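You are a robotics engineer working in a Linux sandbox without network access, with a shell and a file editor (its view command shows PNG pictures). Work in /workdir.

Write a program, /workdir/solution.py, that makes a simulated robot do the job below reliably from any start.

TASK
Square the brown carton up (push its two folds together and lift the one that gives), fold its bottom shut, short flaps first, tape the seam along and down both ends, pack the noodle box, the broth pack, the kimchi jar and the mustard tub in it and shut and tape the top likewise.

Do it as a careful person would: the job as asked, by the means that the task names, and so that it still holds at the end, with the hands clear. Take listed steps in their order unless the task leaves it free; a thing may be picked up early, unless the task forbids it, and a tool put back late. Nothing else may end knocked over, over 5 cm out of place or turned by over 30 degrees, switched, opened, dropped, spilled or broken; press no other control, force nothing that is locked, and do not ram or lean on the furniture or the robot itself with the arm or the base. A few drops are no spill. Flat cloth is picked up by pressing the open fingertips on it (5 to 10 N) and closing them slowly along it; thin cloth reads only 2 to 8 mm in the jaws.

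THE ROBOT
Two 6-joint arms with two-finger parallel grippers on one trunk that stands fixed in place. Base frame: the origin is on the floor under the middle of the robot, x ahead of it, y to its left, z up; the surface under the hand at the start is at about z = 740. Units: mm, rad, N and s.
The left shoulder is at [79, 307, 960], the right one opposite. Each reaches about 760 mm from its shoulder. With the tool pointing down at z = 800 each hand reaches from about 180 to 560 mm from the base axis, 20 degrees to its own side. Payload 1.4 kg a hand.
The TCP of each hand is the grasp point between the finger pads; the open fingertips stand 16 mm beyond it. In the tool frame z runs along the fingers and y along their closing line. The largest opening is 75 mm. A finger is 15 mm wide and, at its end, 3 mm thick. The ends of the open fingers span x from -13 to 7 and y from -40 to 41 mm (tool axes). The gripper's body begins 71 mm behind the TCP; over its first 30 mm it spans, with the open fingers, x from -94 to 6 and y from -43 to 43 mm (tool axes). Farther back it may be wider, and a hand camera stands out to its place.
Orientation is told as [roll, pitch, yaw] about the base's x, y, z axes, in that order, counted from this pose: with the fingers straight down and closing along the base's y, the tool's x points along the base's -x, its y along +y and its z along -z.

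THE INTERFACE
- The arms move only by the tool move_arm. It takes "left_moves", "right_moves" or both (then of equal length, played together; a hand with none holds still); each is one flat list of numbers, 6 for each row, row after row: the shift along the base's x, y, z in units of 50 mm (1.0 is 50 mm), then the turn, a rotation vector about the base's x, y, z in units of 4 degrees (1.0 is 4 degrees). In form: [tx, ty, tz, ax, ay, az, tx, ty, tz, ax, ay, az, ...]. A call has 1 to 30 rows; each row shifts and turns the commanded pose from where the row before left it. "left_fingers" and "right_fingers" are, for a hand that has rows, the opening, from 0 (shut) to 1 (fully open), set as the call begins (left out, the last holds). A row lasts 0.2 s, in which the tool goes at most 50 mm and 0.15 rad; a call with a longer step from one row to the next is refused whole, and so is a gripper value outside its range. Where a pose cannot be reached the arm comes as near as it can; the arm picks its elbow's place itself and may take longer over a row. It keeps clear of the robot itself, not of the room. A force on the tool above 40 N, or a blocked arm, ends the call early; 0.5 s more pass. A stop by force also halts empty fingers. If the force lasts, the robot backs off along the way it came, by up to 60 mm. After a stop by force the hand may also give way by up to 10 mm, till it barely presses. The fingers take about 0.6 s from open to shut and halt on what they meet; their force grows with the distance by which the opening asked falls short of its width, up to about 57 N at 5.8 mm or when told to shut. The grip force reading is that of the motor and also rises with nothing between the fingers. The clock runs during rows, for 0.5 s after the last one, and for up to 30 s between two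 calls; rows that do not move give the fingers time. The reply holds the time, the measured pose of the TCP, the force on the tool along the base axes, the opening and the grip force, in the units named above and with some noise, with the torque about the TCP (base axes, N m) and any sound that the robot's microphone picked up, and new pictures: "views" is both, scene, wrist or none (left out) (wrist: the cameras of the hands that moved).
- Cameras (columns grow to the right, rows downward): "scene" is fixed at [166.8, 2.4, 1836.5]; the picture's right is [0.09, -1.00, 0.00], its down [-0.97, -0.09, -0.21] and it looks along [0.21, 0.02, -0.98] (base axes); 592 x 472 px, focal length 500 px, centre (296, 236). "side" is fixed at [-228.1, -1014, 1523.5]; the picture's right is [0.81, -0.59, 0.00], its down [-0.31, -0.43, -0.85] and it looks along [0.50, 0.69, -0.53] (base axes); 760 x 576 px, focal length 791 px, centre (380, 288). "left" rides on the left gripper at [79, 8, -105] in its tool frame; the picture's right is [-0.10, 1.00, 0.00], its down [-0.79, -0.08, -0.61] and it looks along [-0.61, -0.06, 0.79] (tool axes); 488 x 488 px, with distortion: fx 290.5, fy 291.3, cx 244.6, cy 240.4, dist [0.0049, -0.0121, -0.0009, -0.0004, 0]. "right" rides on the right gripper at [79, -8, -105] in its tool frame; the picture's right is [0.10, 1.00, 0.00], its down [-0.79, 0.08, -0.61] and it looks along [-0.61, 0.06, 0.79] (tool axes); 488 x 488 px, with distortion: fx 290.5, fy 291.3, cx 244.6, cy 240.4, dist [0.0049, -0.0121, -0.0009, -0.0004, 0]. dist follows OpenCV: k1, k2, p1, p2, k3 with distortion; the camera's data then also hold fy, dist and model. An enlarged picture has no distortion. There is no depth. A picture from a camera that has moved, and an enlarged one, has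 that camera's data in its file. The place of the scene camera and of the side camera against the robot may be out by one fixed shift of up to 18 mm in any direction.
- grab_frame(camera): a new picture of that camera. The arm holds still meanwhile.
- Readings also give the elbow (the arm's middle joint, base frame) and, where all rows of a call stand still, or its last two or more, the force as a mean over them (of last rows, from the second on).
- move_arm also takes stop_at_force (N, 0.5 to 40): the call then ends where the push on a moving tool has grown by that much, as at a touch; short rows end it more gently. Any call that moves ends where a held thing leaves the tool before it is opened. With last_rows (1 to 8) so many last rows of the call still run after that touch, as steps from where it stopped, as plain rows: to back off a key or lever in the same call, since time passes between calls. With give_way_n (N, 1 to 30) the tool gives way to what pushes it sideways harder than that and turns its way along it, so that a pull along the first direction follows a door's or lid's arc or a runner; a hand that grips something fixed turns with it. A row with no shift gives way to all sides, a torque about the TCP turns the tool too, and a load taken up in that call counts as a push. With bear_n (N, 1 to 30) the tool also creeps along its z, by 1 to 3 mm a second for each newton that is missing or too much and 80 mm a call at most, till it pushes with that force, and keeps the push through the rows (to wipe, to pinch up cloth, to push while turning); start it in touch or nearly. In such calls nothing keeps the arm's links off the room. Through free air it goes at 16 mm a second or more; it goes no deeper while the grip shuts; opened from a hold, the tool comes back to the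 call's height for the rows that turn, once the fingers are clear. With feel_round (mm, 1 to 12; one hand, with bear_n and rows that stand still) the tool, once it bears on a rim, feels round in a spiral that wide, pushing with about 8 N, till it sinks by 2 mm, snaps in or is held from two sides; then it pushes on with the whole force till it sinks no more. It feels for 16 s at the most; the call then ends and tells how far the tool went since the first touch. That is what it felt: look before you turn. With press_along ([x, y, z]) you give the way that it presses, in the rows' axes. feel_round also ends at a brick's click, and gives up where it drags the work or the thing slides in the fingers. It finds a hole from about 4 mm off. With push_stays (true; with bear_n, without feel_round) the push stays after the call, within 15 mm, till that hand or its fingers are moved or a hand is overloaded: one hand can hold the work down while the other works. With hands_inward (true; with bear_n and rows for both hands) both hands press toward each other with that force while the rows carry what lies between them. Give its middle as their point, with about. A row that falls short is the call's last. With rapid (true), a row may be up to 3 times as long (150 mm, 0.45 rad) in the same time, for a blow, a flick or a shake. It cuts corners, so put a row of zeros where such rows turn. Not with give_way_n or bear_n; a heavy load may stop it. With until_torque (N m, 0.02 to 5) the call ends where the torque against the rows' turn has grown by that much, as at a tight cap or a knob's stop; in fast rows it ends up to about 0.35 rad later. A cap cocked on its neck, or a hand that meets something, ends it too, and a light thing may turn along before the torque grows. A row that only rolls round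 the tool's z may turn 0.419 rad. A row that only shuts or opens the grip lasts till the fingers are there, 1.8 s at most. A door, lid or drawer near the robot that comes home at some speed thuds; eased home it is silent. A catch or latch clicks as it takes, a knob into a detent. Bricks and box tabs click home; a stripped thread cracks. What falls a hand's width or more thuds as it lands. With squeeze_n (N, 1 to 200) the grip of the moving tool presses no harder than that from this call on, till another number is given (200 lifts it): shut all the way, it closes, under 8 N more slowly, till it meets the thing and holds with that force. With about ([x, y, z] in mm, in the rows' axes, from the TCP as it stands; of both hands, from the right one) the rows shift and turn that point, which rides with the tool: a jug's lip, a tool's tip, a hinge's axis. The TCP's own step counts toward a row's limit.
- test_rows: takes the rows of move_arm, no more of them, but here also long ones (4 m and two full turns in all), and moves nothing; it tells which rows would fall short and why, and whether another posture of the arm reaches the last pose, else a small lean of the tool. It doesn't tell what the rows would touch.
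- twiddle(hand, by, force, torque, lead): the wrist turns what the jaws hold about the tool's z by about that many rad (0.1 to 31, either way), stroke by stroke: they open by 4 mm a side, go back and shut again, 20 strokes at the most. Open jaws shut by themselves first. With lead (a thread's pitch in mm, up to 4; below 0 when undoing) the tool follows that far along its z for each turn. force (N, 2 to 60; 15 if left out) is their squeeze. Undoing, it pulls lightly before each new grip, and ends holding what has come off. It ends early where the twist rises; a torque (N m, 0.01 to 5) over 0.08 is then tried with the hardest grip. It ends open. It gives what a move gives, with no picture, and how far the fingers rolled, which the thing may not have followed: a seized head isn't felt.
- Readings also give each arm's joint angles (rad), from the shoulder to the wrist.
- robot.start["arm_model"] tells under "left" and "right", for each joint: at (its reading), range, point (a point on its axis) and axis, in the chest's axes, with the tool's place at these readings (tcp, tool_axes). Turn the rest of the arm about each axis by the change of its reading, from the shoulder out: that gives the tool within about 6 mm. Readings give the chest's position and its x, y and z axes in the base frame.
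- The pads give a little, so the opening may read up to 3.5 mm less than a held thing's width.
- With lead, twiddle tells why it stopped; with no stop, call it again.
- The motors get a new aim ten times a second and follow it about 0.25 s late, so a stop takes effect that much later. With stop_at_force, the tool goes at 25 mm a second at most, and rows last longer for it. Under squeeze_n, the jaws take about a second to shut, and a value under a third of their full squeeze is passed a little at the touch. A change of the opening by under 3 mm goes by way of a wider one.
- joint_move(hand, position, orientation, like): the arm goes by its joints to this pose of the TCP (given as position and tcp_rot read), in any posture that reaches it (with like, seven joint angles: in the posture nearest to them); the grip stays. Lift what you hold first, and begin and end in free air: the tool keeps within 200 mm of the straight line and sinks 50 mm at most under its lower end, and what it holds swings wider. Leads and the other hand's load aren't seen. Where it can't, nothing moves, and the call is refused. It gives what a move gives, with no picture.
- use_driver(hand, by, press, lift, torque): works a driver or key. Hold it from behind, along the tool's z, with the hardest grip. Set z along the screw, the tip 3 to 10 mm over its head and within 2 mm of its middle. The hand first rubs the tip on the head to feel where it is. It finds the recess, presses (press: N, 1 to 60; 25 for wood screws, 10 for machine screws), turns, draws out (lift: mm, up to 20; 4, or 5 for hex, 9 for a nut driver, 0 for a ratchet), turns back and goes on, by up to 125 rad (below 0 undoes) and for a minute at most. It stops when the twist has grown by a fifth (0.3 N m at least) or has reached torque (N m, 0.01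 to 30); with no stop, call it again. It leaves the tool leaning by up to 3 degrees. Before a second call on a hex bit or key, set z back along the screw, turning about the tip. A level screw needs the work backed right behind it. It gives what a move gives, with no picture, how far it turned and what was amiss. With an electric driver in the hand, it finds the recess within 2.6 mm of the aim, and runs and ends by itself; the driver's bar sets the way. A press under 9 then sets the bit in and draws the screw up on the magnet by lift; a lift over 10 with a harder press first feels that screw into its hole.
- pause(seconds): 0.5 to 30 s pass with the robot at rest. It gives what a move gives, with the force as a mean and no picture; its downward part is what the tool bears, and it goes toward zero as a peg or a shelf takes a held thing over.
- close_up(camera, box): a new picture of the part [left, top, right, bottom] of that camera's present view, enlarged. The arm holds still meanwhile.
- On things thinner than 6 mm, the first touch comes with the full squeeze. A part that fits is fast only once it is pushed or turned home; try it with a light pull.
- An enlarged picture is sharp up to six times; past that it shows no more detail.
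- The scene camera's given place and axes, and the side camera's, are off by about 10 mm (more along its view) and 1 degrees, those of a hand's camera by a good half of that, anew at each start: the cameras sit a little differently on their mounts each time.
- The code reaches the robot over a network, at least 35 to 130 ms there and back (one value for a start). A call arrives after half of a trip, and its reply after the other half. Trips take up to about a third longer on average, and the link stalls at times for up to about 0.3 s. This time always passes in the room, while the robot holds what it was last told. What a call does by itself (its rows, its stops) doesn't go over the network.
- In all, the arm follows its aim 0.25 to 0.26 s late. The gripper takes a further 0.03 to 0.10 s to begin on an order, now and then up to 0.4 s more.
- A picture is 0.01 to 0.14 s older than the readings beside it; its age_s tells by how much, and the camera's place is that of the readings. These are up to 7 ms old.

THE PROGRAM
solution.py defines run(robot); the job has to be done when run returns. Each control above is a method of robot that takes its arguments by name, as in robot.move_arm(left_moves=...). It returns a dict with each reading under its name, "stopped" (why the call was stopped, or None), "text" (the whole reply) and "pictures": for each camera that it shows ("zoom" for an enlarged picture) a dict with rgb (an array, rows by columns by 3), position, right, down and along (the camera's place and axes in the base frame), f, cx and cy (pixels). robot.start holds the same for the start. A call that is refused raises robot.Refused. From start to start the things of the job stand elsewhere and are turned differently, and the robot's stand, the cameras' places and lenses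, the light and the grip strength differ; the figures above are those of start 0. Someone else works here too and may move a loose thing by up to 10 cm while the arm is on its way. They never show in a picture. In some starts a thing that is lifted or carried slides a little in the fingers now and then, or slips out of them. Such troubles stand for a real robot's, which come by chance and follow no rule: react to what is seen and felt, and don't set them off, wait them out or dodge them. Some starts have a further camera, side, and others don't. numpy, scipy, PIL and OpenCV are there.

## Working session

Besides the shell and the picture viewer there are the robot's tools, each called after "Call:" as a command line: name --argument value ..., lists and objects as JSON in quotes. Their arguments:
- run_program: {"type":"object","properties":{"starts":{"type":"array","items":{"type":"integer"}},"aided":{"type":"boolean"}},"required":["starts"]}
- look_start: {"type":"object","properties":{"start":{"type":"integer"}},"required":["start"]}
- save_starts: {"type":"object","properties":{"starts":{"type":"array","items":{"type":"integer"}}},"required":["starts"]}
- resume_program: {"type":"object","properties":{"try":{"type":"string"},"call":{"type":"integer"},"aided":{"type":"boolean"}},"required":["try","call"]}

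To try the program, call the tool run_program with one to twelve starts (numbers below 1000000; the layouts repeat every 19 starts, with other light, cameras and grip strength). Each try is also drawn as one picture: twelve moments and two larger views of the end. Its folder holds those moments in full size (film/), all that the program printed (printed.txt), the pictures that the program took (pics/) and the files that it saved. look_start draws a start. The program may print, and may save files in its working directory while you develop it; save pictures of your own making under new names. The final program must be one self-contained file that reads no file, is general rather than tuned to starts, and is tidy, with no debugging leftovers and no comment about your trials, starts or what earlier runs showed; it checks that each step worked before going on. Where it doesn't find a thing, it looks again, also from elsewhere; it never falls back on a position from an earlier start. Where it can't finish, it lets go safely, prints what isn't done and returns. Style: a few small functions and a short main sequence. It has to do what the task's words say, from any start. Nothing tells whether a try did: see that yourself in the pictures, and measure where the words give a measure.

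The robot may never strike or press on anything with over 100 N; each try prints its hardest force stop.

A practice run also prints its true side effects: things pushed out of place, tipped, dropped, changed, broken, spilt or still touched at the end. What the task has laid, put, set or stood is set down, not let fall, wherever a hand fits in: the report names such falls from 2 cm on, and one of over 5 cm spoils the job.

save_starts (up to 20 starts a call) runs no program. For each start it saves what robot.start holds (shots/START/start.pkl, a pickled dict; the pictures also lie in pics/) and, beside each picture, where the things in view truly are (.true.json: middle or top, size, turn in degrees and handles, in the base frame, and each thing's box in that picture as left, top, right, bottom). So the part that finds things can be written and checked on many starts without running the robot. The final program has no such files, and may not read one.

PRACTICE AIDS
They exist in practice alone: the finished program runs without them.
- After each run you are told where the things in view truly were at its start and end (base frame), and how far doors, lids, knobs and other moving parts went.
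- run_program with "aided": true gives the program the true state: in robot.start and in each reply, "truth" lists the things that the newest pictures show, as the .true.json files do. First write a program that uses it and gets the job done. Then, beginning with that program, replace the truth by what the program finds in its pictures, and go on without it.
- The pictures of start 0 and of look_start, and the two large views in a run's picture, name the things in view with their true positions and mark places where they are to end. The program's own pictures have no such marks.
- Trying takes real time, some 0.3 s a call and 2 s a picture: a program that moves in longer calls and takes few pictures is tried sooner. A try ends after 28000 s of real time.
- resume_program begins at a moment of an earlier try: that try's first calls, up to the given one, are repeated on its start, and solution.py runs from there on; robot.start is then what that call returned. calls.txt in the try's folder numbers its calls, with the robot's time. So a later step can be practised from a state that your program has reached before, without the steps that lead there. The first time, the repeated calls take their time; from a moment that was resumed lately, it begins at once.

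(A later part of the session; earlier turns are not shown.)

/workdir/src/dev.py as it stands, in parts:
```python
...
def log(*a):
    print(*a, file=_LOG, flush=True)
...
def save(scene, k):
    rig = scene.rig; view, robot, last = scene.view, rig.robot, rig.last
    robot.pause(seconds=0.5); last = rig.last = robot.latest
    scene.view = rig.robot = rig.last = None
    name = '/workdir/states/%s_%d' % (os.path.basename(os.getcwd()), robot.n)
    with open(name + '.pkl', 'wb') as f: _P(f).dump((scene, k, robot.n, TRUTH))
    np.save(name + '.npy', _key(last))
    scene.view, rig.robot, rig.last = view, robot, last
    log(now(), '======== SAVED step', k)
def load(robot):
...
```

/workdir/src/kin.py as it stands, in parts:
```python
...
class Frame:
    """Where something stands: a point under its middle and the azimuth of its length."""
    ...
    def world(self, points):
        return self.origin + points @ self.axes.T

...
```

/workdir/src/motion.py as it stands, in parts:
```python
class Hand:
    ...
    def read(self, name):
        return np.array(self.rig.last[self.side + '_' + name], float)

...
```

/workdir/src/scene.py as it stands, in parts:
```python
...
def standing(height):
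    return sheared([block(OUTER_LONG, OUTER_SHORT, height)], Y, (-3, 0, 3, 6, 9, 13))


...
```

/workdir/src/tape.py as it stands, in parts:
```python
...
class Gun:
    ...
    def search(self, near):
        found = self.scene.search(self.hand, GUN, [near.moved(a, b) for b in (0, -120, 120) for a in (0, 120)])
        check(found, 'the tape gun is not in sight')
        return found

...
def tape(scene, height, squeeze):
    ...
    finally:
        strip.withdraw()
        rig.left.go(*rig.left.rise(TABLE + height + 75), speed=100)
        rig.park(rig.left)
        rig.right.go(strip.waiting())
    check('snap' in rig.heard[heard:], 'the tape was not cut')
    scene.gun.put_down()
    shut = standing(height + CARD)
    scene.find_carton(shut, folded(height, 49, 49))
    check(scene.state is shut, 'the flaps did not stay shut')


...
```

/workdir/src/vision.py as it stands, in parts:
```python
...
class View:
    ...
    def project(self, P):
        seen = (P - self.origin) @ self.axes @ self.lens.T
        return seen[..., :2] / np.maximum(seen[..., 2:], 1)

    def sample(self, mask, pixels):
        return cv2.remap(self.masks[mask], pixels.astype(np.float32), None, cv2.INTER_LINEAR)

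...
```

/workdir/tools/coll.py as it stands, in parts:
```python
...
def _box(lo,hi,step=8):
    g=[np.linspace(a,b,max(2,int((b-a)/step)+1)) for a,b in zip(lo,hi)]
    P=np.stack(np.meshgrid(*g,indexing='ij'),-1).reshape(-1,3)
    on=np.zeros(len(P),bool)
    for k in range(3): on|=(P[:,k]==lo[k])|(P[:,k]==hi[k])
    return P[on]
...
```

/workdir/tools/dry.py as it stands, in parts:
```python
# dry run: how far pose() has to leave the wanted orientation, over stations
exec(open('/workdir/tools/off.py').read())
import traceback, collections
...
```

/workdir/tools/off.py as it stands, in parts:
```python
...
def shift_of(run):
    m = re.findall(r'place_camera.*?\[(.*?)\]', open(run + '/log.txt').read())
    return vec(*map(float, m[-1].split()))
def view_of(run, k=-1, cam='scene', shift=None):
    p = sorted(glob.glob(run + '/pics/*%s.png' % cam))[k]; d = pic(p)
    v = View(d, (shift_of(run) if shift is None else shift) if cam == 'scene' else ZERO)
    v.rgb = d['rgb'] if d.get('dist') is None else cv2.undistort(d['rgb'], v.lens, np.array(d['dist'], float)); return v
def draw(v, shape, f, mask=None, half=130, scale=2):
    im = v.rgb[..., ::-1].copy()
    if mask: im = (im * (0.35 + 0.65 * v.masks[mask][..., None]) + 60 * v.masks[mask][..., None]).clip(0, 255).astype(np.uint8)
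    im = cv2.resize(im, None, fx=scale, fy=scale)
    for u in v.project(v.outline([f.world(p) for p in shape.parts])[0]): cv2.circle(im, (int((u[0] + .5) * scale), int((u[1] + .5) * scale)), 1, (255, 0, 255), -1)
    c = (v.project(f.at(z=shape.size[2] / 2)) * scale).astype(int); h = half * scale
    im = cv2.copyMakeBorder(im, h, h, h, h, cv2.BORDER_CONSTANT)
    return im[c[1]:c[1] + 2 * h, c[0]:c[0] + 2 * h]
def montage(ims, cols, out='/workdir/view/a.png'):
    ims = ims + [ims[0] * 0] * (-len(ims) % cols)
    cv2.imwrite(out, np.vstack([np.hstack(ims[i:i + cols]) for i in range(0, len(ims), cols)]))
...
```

View /workdir/view/a.png

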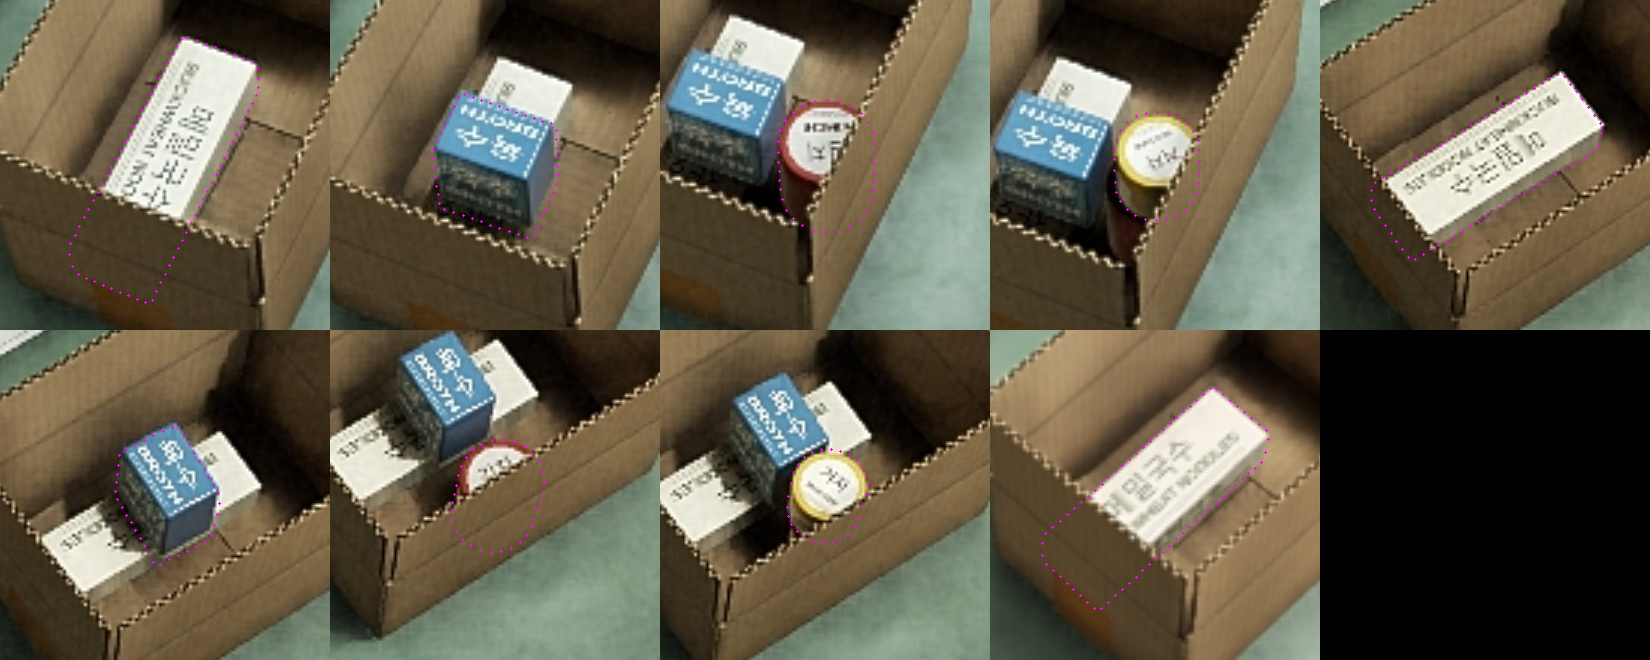

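```bash
cd /workdir; for s in 28 31; do echo == $s; grep -n "" runs/069_start$s/moves.txt | awk -F: '{print}' | grep -B22 -A1 -m1 "withdraw\|go r.*ROLLER\[ *1[3-9][0-9] .* -[23][0-9]\]" | sed -E 's/^[0-9]+: *//; s/The robot heard//; s/w22//; s/ +/ /g' | cut -c1-170 | tail -5; done; echo; awk -F'#' '$1>=380 && $1<=408' runs/069_start28/moves.txt | sed -E 's/w22//; s/ +/ /g' | cut -c1-175; echo;  awk -F'#' '$1>=391 && $1<=414' runs/069_start31/moves.txt | sed -E 's/w22//; s/ +/ /g' | cut -c1-175
```

```text
== 28
== 31

380#174 roll r tip[ 265 -66 1086] F[ 2 -0 2] ROLLER[66 1 14] 
381#175 roll r tip[ 255 -60 1086] F[ 1 -1 2] ROLLER[77 2 15] heard: rip 
382#176 roll r tip[ 246 -54 1087] F[-0 -0 5] ROLLER[89 1 16] heard: rip 
383#177 roll r tip[ 237 -47 1087] F[ 1 -1 2] ROLLER[99 0 16] 
384#178 gauge r tip[ 235 -45 1087] F[ 0 0 -6] ROLLER[107 -1 12] BOX[ 402 -168 871 144] rW=88 lW=88 lB=97 rB=95
386#179 go r tip[ 186 -12 1037] F[-1 1 -4] ROLLER[142 -2 -17] 
387#180 bear r tip[ 201 -27 1037] F[ 0 2 -4] ROLLER[117 5 -12] 
388#181 bear r tip[ 207 -30 1038] F[-1 1 -4] ROLLER[113 3 -15] 
389#182 bear r tip[ 210 -31 1038] F[-3 2 -3] ROLLER[112 0 -16] 
390#183 roll r tip[ 211 -32 1040] F[-2 1 -6] ROLLER[109 2 -13] BOX[ 402 -168 872 145] rW=88 lW=88 lB=97 rB=95
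391#184 roll r tip[ 217 -37 1043] F[-7 4 -3] ROLLER[100 4 -9] heard: rip BOX[ 406 -175 872 149] rW=88 lW=88 lB=97 rB=95 bT=3
392#185 roll r tip[ 224 -35 1034] F[-6 4 -2] ROLLER[ 98 -4 -21] BOX[ 406 -176 872 150] rW=88 lW=88 lB=97 rB=95 bT=3
392#186 roll r tip[ 224 -36 1025] F[-6 5 -3] ROLLER[ 98 -4 -31] 
393#187 roll r tip[ 223 -38 1016] F[-6 4 -3] ROLLER[ 98 -3 -40] BOX[ 407 -176 871 150] rW=88 lW=88 lB=97 rB=95 bT=3
394#188 roll r tip[ 222 -39 1007] F[-5 4 -4] ROLLER[ 98 -1 -49] 
395#189 go r tip[ 223 -34 1026] F[ 0 -0 -5] ROLLER[101 -4 -30] 
397#190 go r tip[ 225 -36 1122] F[-1 -1 -6] ROLLER[96 -4 68] 
399#191 tape l tip[ 453 -152 1001] F[ 2 -2 2] w41 BOX[ 407 -172 871 151] rW=88 lW=88 lB=97 rB=95
404#192 tape l tip[ 181 535 1008] F[0 1 1] w41 BOX[ 368 -238 871 151] lW=88 lB=97 rB=95
406#193 tape r tip[ 313 -299 1189] F[ 0 0 -6] ROLLER[-59 186 99] heard: snap BOX[ 407 -172 871 151] rW=88 lW=88 lB=97 rB=95

391#177 gauge r tip[ 273 -30 1111] F[ 0 -0 -1] ROLLER[99 -0 14] 
394#178 go r tip[ 211 6 1063] F[ 0 1 -3] ROLLER[144 2 -18] 
395#179 bear r tip[ 229 -3 1064] F[-2 1 -4] ROLLER[124 1 -15] BOX[ 428 -152 871 148] rW=88 lW=88 lB=98 rB=95 bT=-3
396#180 roll r tip[ 229 -4 1067] F[-2 1 -5] ROLLER[122 2 -12] BOX[ 429 -152 871 148] rW=88 lW=88 lB=98 rB=95 bT=-3
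397#181 roll r tip[ 234 -9 1066] F[-5 3 -5] ROLLER[112 8 -10] heard: rip BOX[ 434 -160 872 153] rW=88 lW=88 lB=98 rB=95
398#182 roll r tip[ 242 -6 1057] F[-7 4 -2] ROLLER[112 -3 -23] 
399#183 roll r tip[ 242 -7 1049] F[-7 3 -3] ROLLER[112 -3 -31] 
400#184 roll r tip[ 241 -9 1040] F[-7 4 -3] ROLLER[111 -1 -40] 
401#185 roll r tip[ 240 -9 1031] F[-5 2 -2] ROLLER[112 -0 -49] BOX[ 434 -160 871 153] rW=88 lW=88 lB=98 rB=95
402#186 go r tip[ 218 2 1028] F[-0 -0 -4] ROLLER[136 2 -52] 
404#187 go r tip[ 219 2 1149] F[-0 -1 -6] ROLLER[135 0 69] 
406#188 tape l tip[ 472 -130 1004] F[ 1 -1 1] w41 BOX[ 432 -156 871 154] rW=88 lW=88 lB=98 rB=95
411#189 tape l tip[ 179 535 1009] F[-0 -1 -0] w41 BOX[ 396 -224 871 154] lW=88 lB=98 rB=95
414#190 tape r tip[ 346 -298 1216] F[-0 2 -5] ROLLER[-58 189 100] heard: snap BOX[ 432 -156 871 154] rW=88 lW=88 lB=98 rB=95
```

```bash
cd /workdir; cat > /tmp/p3.py <<'E'
exec(open('/workdir/tools/off.py').read())
ims=[]
for run in sorted(glob.glob('runs/06[6-9]*')):
    L=open(run+'/log.txt').read().split('\n')
    fs=sorted(glob.glob(run+'/pics/*scene.png')); boxes=sorted(glob.glob(run+'/s*_box.jpg'),key=lambda p:int(os.path.basename(p)[1:].split('_')[0]))
    small=None; n=0; step=0
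    for i,l in enumerate(L):
        if 'SAVED step' in l: step=int(l.split()[-1])
        if 'find_carton' in l and '->' in l:
            n+=1
            f=re.search(r"F\((.*?),(.*?),.*?\|(.*?)\) h(\d+)",l)
            if not f or n>len(boxes): continue
            h=int(f[4]); box=Frame(*map(float,f.groups()[:3]))
            if (h in (190,119) and (step in (5,7,14) or 'find_carton (' in l)) and 'rT' not in l or h==119:
                if small is None: small=[cv2.GaussianBlur(cv2.imread(p),(0,0),2).astype(int) for p in fs]
                ref=cv2.GaussianBlur(cv2.resize(cv2.imread(boxes[n-1]),small[0].shape[1::-1],interpolation=cv2.INTER_AREA),(0,0),2).astype(int)
                e=[np.abs(s-ref).mean() if s.shape==ref.shape else 99 for s in small]; k=int(np.argmin(e))
                if e[k]>3: continue
                v=view_of(run,k)
                P=box.world(np.array([[(a,b,h) for a in range(-100,101,10)] for b in (-12,0,12)],float))
                P2=box.world(np.array([[(a,b,h) for a in range(-100,101,10)] for b in (-50,50)],float))
                r,g,b=np.log(v.rgb.astype(np.float32)+12).transpose(2,0,1); v.masks['w']=(r-b)/2
                s=v.sample('tape',v.project(P)).mean(); w1,w2=(np.median(v.sample('w',v.project(Q))) for Q in (P,P2))
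                print(run[5:],step,h,'%.2f  warm %.2f %.2f'%(s,w1,w2))
                im=draw(v,standing(h)[1],box,half=80,scale=2).copy(); cv2.putText(im,'%s %d %.2f'%(run[5:],step,s),(5,20),0,.6,(0,0,255),2); ims.append(im)
montage(ims,6)
E
python3 /tmp/p3.py
```

```text
069_start21 5 190 1.00  warm 0.43 0.15
069_start21 7 190 0.07  warm 0.27 0.24
069_start22 5 190 1.00  warm 0.50 0.21
069_start22 7 190 0.14  warm 0.27 0.26
069_start22 14 119 1.00  warm 0.51 0.22
069_start26 5 190 1.00  warm 0.50 0.23
069_start26 6 190 0.04  warm 0.24 0.28
069_start26 6 190 0.02  warm 0.28 0.28
069_start29 5 190 1.00  warm 0.45 0.17
069_start29 7 190 0.00  warm 0.26 0.25
069_start31 5 190 1.00  warm 0.54 0.27
069_start31 6 190 0.00  warm 0.31 0.36
069_start31 7 190 0.00  warm 0.27 0.27
```

View /workdir/view/a.png

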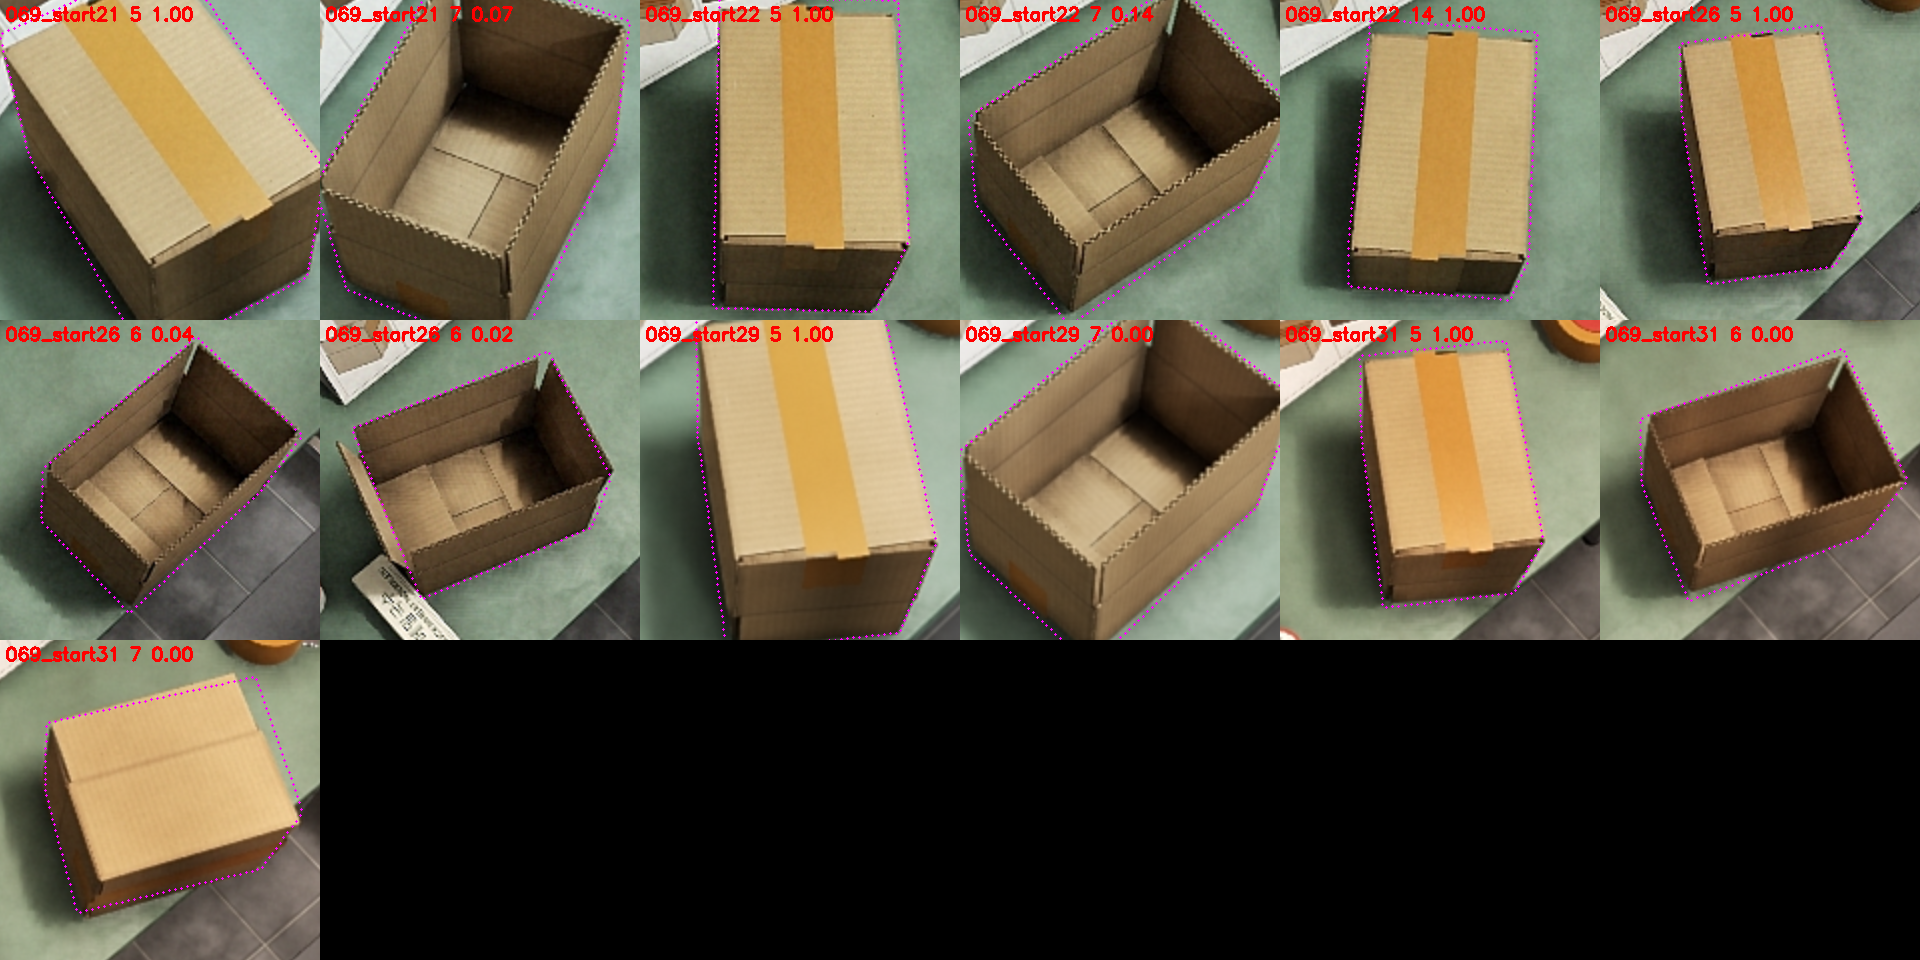

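```bash
cd /workdir; awk -F'#' '$1>=968 && $1<=1020' runs/069_start22/moves.txt | sed -E 's/w22//; s/ +/ /g; s/tip\[[^]]*\]//; s/ [lrfb][WBT]=[0-9-]*//g' | cut -c1-125; for s in 21 26 29 31; do grep -E "up_first|down_last" runs/069_start$s/log.txt | cut -c1-110; done
```

```text
968#431 bear r  F[-1 1 4] ROLLER[-60 46 22] 
968#432 gauge r  F[ 0 -0 -2] ROLLER[-58 44 24] 
971#433 go r  F[ 0 -0 -4] ROLLER[-158 1 -48] 
972#434 bear r  F[ 3 -2 -4] ROLLER[-132 -1 -48] 
974#435 roll r  F[ 3 -4 -5] ROLLER[-125 -4 -47] heard: rip 
974#436 roll r  F[ 7 -4 -3] ROLLER[-125 -4 -45] 
975#437 roll r  F[ 6 -4 -5] ROLLER[-124 -3 -37] heard: rip 
976#438 roll r  F[ 6 -4 -5] ROLLER[-125 -0 -28] 
976#439 roll r  F[ 6 -4 -6] ROLLER[-125 0 -19] heard: rip BOX[450 -98 797 142]
977#440 roll r  F[ 6 -4 -6] ROLLER[-125 2 -9] 
978#441 gauge r  F[-1 -2 -5] ROLLER[-130 2 -7] 
981#442 go r  F[ 1 1 -3] ROLLER[-97 0 15] 
982#443 roll r  F[-0 -0 1] ROLLER[-94 5 11] heard: rip BOX[450 -99 797 142]
983#444 roll r  F[ 0 -1 6] ROLLER[-97 1 11] BOX[450 -98 797 142]
984#445 roll r  F[ 1 -1 3] ROLLER[-94 -1 11] 
985#446 roll r  F[ 1 -1 2] ROLLER[-77 0 12] heard: rip 
988#447 change_hold l  F[-3 2 -1] w41 BOX[450 -99 797 142]
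989#448 roll r  F[2 0 2] ROLLER[-58 -0 12] heard: rip BOX[450 -98 797 142]
990#449 roll r  F[2 0 1] ROLLER[-46 -1 12] heard: rip 
991#450 roll r  F[ 0 -0 3] ROLLER[-28 0 12] 
992#451 roll r  F[1 0 1] ROLLER[-14 1 13] heard: rip 
994#452 roll r  F[2 0 2] ROLLER[-0 0 13] heard: rip 
995#453 roll r  F[2 0 3] ROLLER[15 -2 12] heard: rip 
996#454 roll r  F[2 0 2] ROLLER[29 0 12] 
997#455 roll r  F[ 1 -1 2] ROLLER[41 0 11] heard: rip 
998#456 roll r  F[ 1 -1 1] ROLLER[56 2 10] heard: rip 
1002#457 tape l  F[-1 2 25] w41 
1002#458 roll r  F[ 0 -0 2] ROLLER[63 2 10] 
1004#459 roll r  F[ 0 -0 1] ROLLER[78 1 9] heard: rip 
1004#460 roll r  F[ 1 -1 3] ROLLER[89 1 9] 
1005#461 roll r  F[ 0 -1 2] ROLLER[102 0 8] heard: rip 
1006#462 gauge r  F[ 1 0 -2] ROLLER[102 -1 10] 
1009#463 go r  F[-0 0 -3] ROLLER[144 0 -16] 
1010#464 bear r  F[-3 3 -3] ROLLER[138 -6 -19] heard: rip 
1011#465 roll r  F[-2 3 -4] ROLLER[138 2 -14] BOX[450 -99 797 142]
1012#466 roll r  F[-6 2 -3] ROLLER[135 3 -13] BOX[450 -99 797 142]
1013#467 roll r  F[-8 5 -2] ROLLER[135 -2 -20] 
1014#468 roll r  F[-7 3 -4] ROLLER[136 -1 -31] heard: rip 
1014#469 roll r  F[-6 4 -2] ROLLER[136 -0 -38] 
1015#470 roll r  F[-5 4 -3] ROLLER[136 -0 -49] heard: rip 
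1016#471 roll r  F[-5 4 -3] ROLLER[137 -3 -47] heard: snap 
1017#472 go r  F[-1 -0 -3] ROLLER[162 -4 -47] 
1019#473 go r  F[ 1 0 -5] ROLLER[160 -4 69] 
393#172 up_first_end  -> 2 F(397,-176,927|149) roller[ -0 -12  -0] at[-124   -2   -6]
430#202 down_last_end  -> 3 F(397,-176,927|149) roller[  0 -11   0] at[112  -2 -49]
348#155 up_first_end  -> 3 F(396,-166,927|144) roller[8 3 3] at[-124    1   -9]
384#184 down_last_end  -> 2 F(396,-166,927|144) roller[8 3 3] at[121  -1 -49]
429#189 up_first_end  -> 3 F(390,-180,927|144) roller[ 7 -2  3] at[-123    0   -7]
465#218 down_last_end  -> 3 F(390,-180,927|144) roller[ 7 -3  3] at[125   0 -48]
363#156 up_first_end  -> 2 F(425,-149,927|148) roller[9 5 3] at[-124    1   -9]
401#185 down_last_end  -> 1 F(425,-149,927|148) roller[9 5 3] at[112  -0 -49]
519#244 up_first_end  -> 3 F(423,-156,927|146) roller[6 6 2] at[-124    1   -7]
558#274 down_last_end  -> 2 F(423,-156,927|146) roller[5 5 2] at[109  -0 -49]
```

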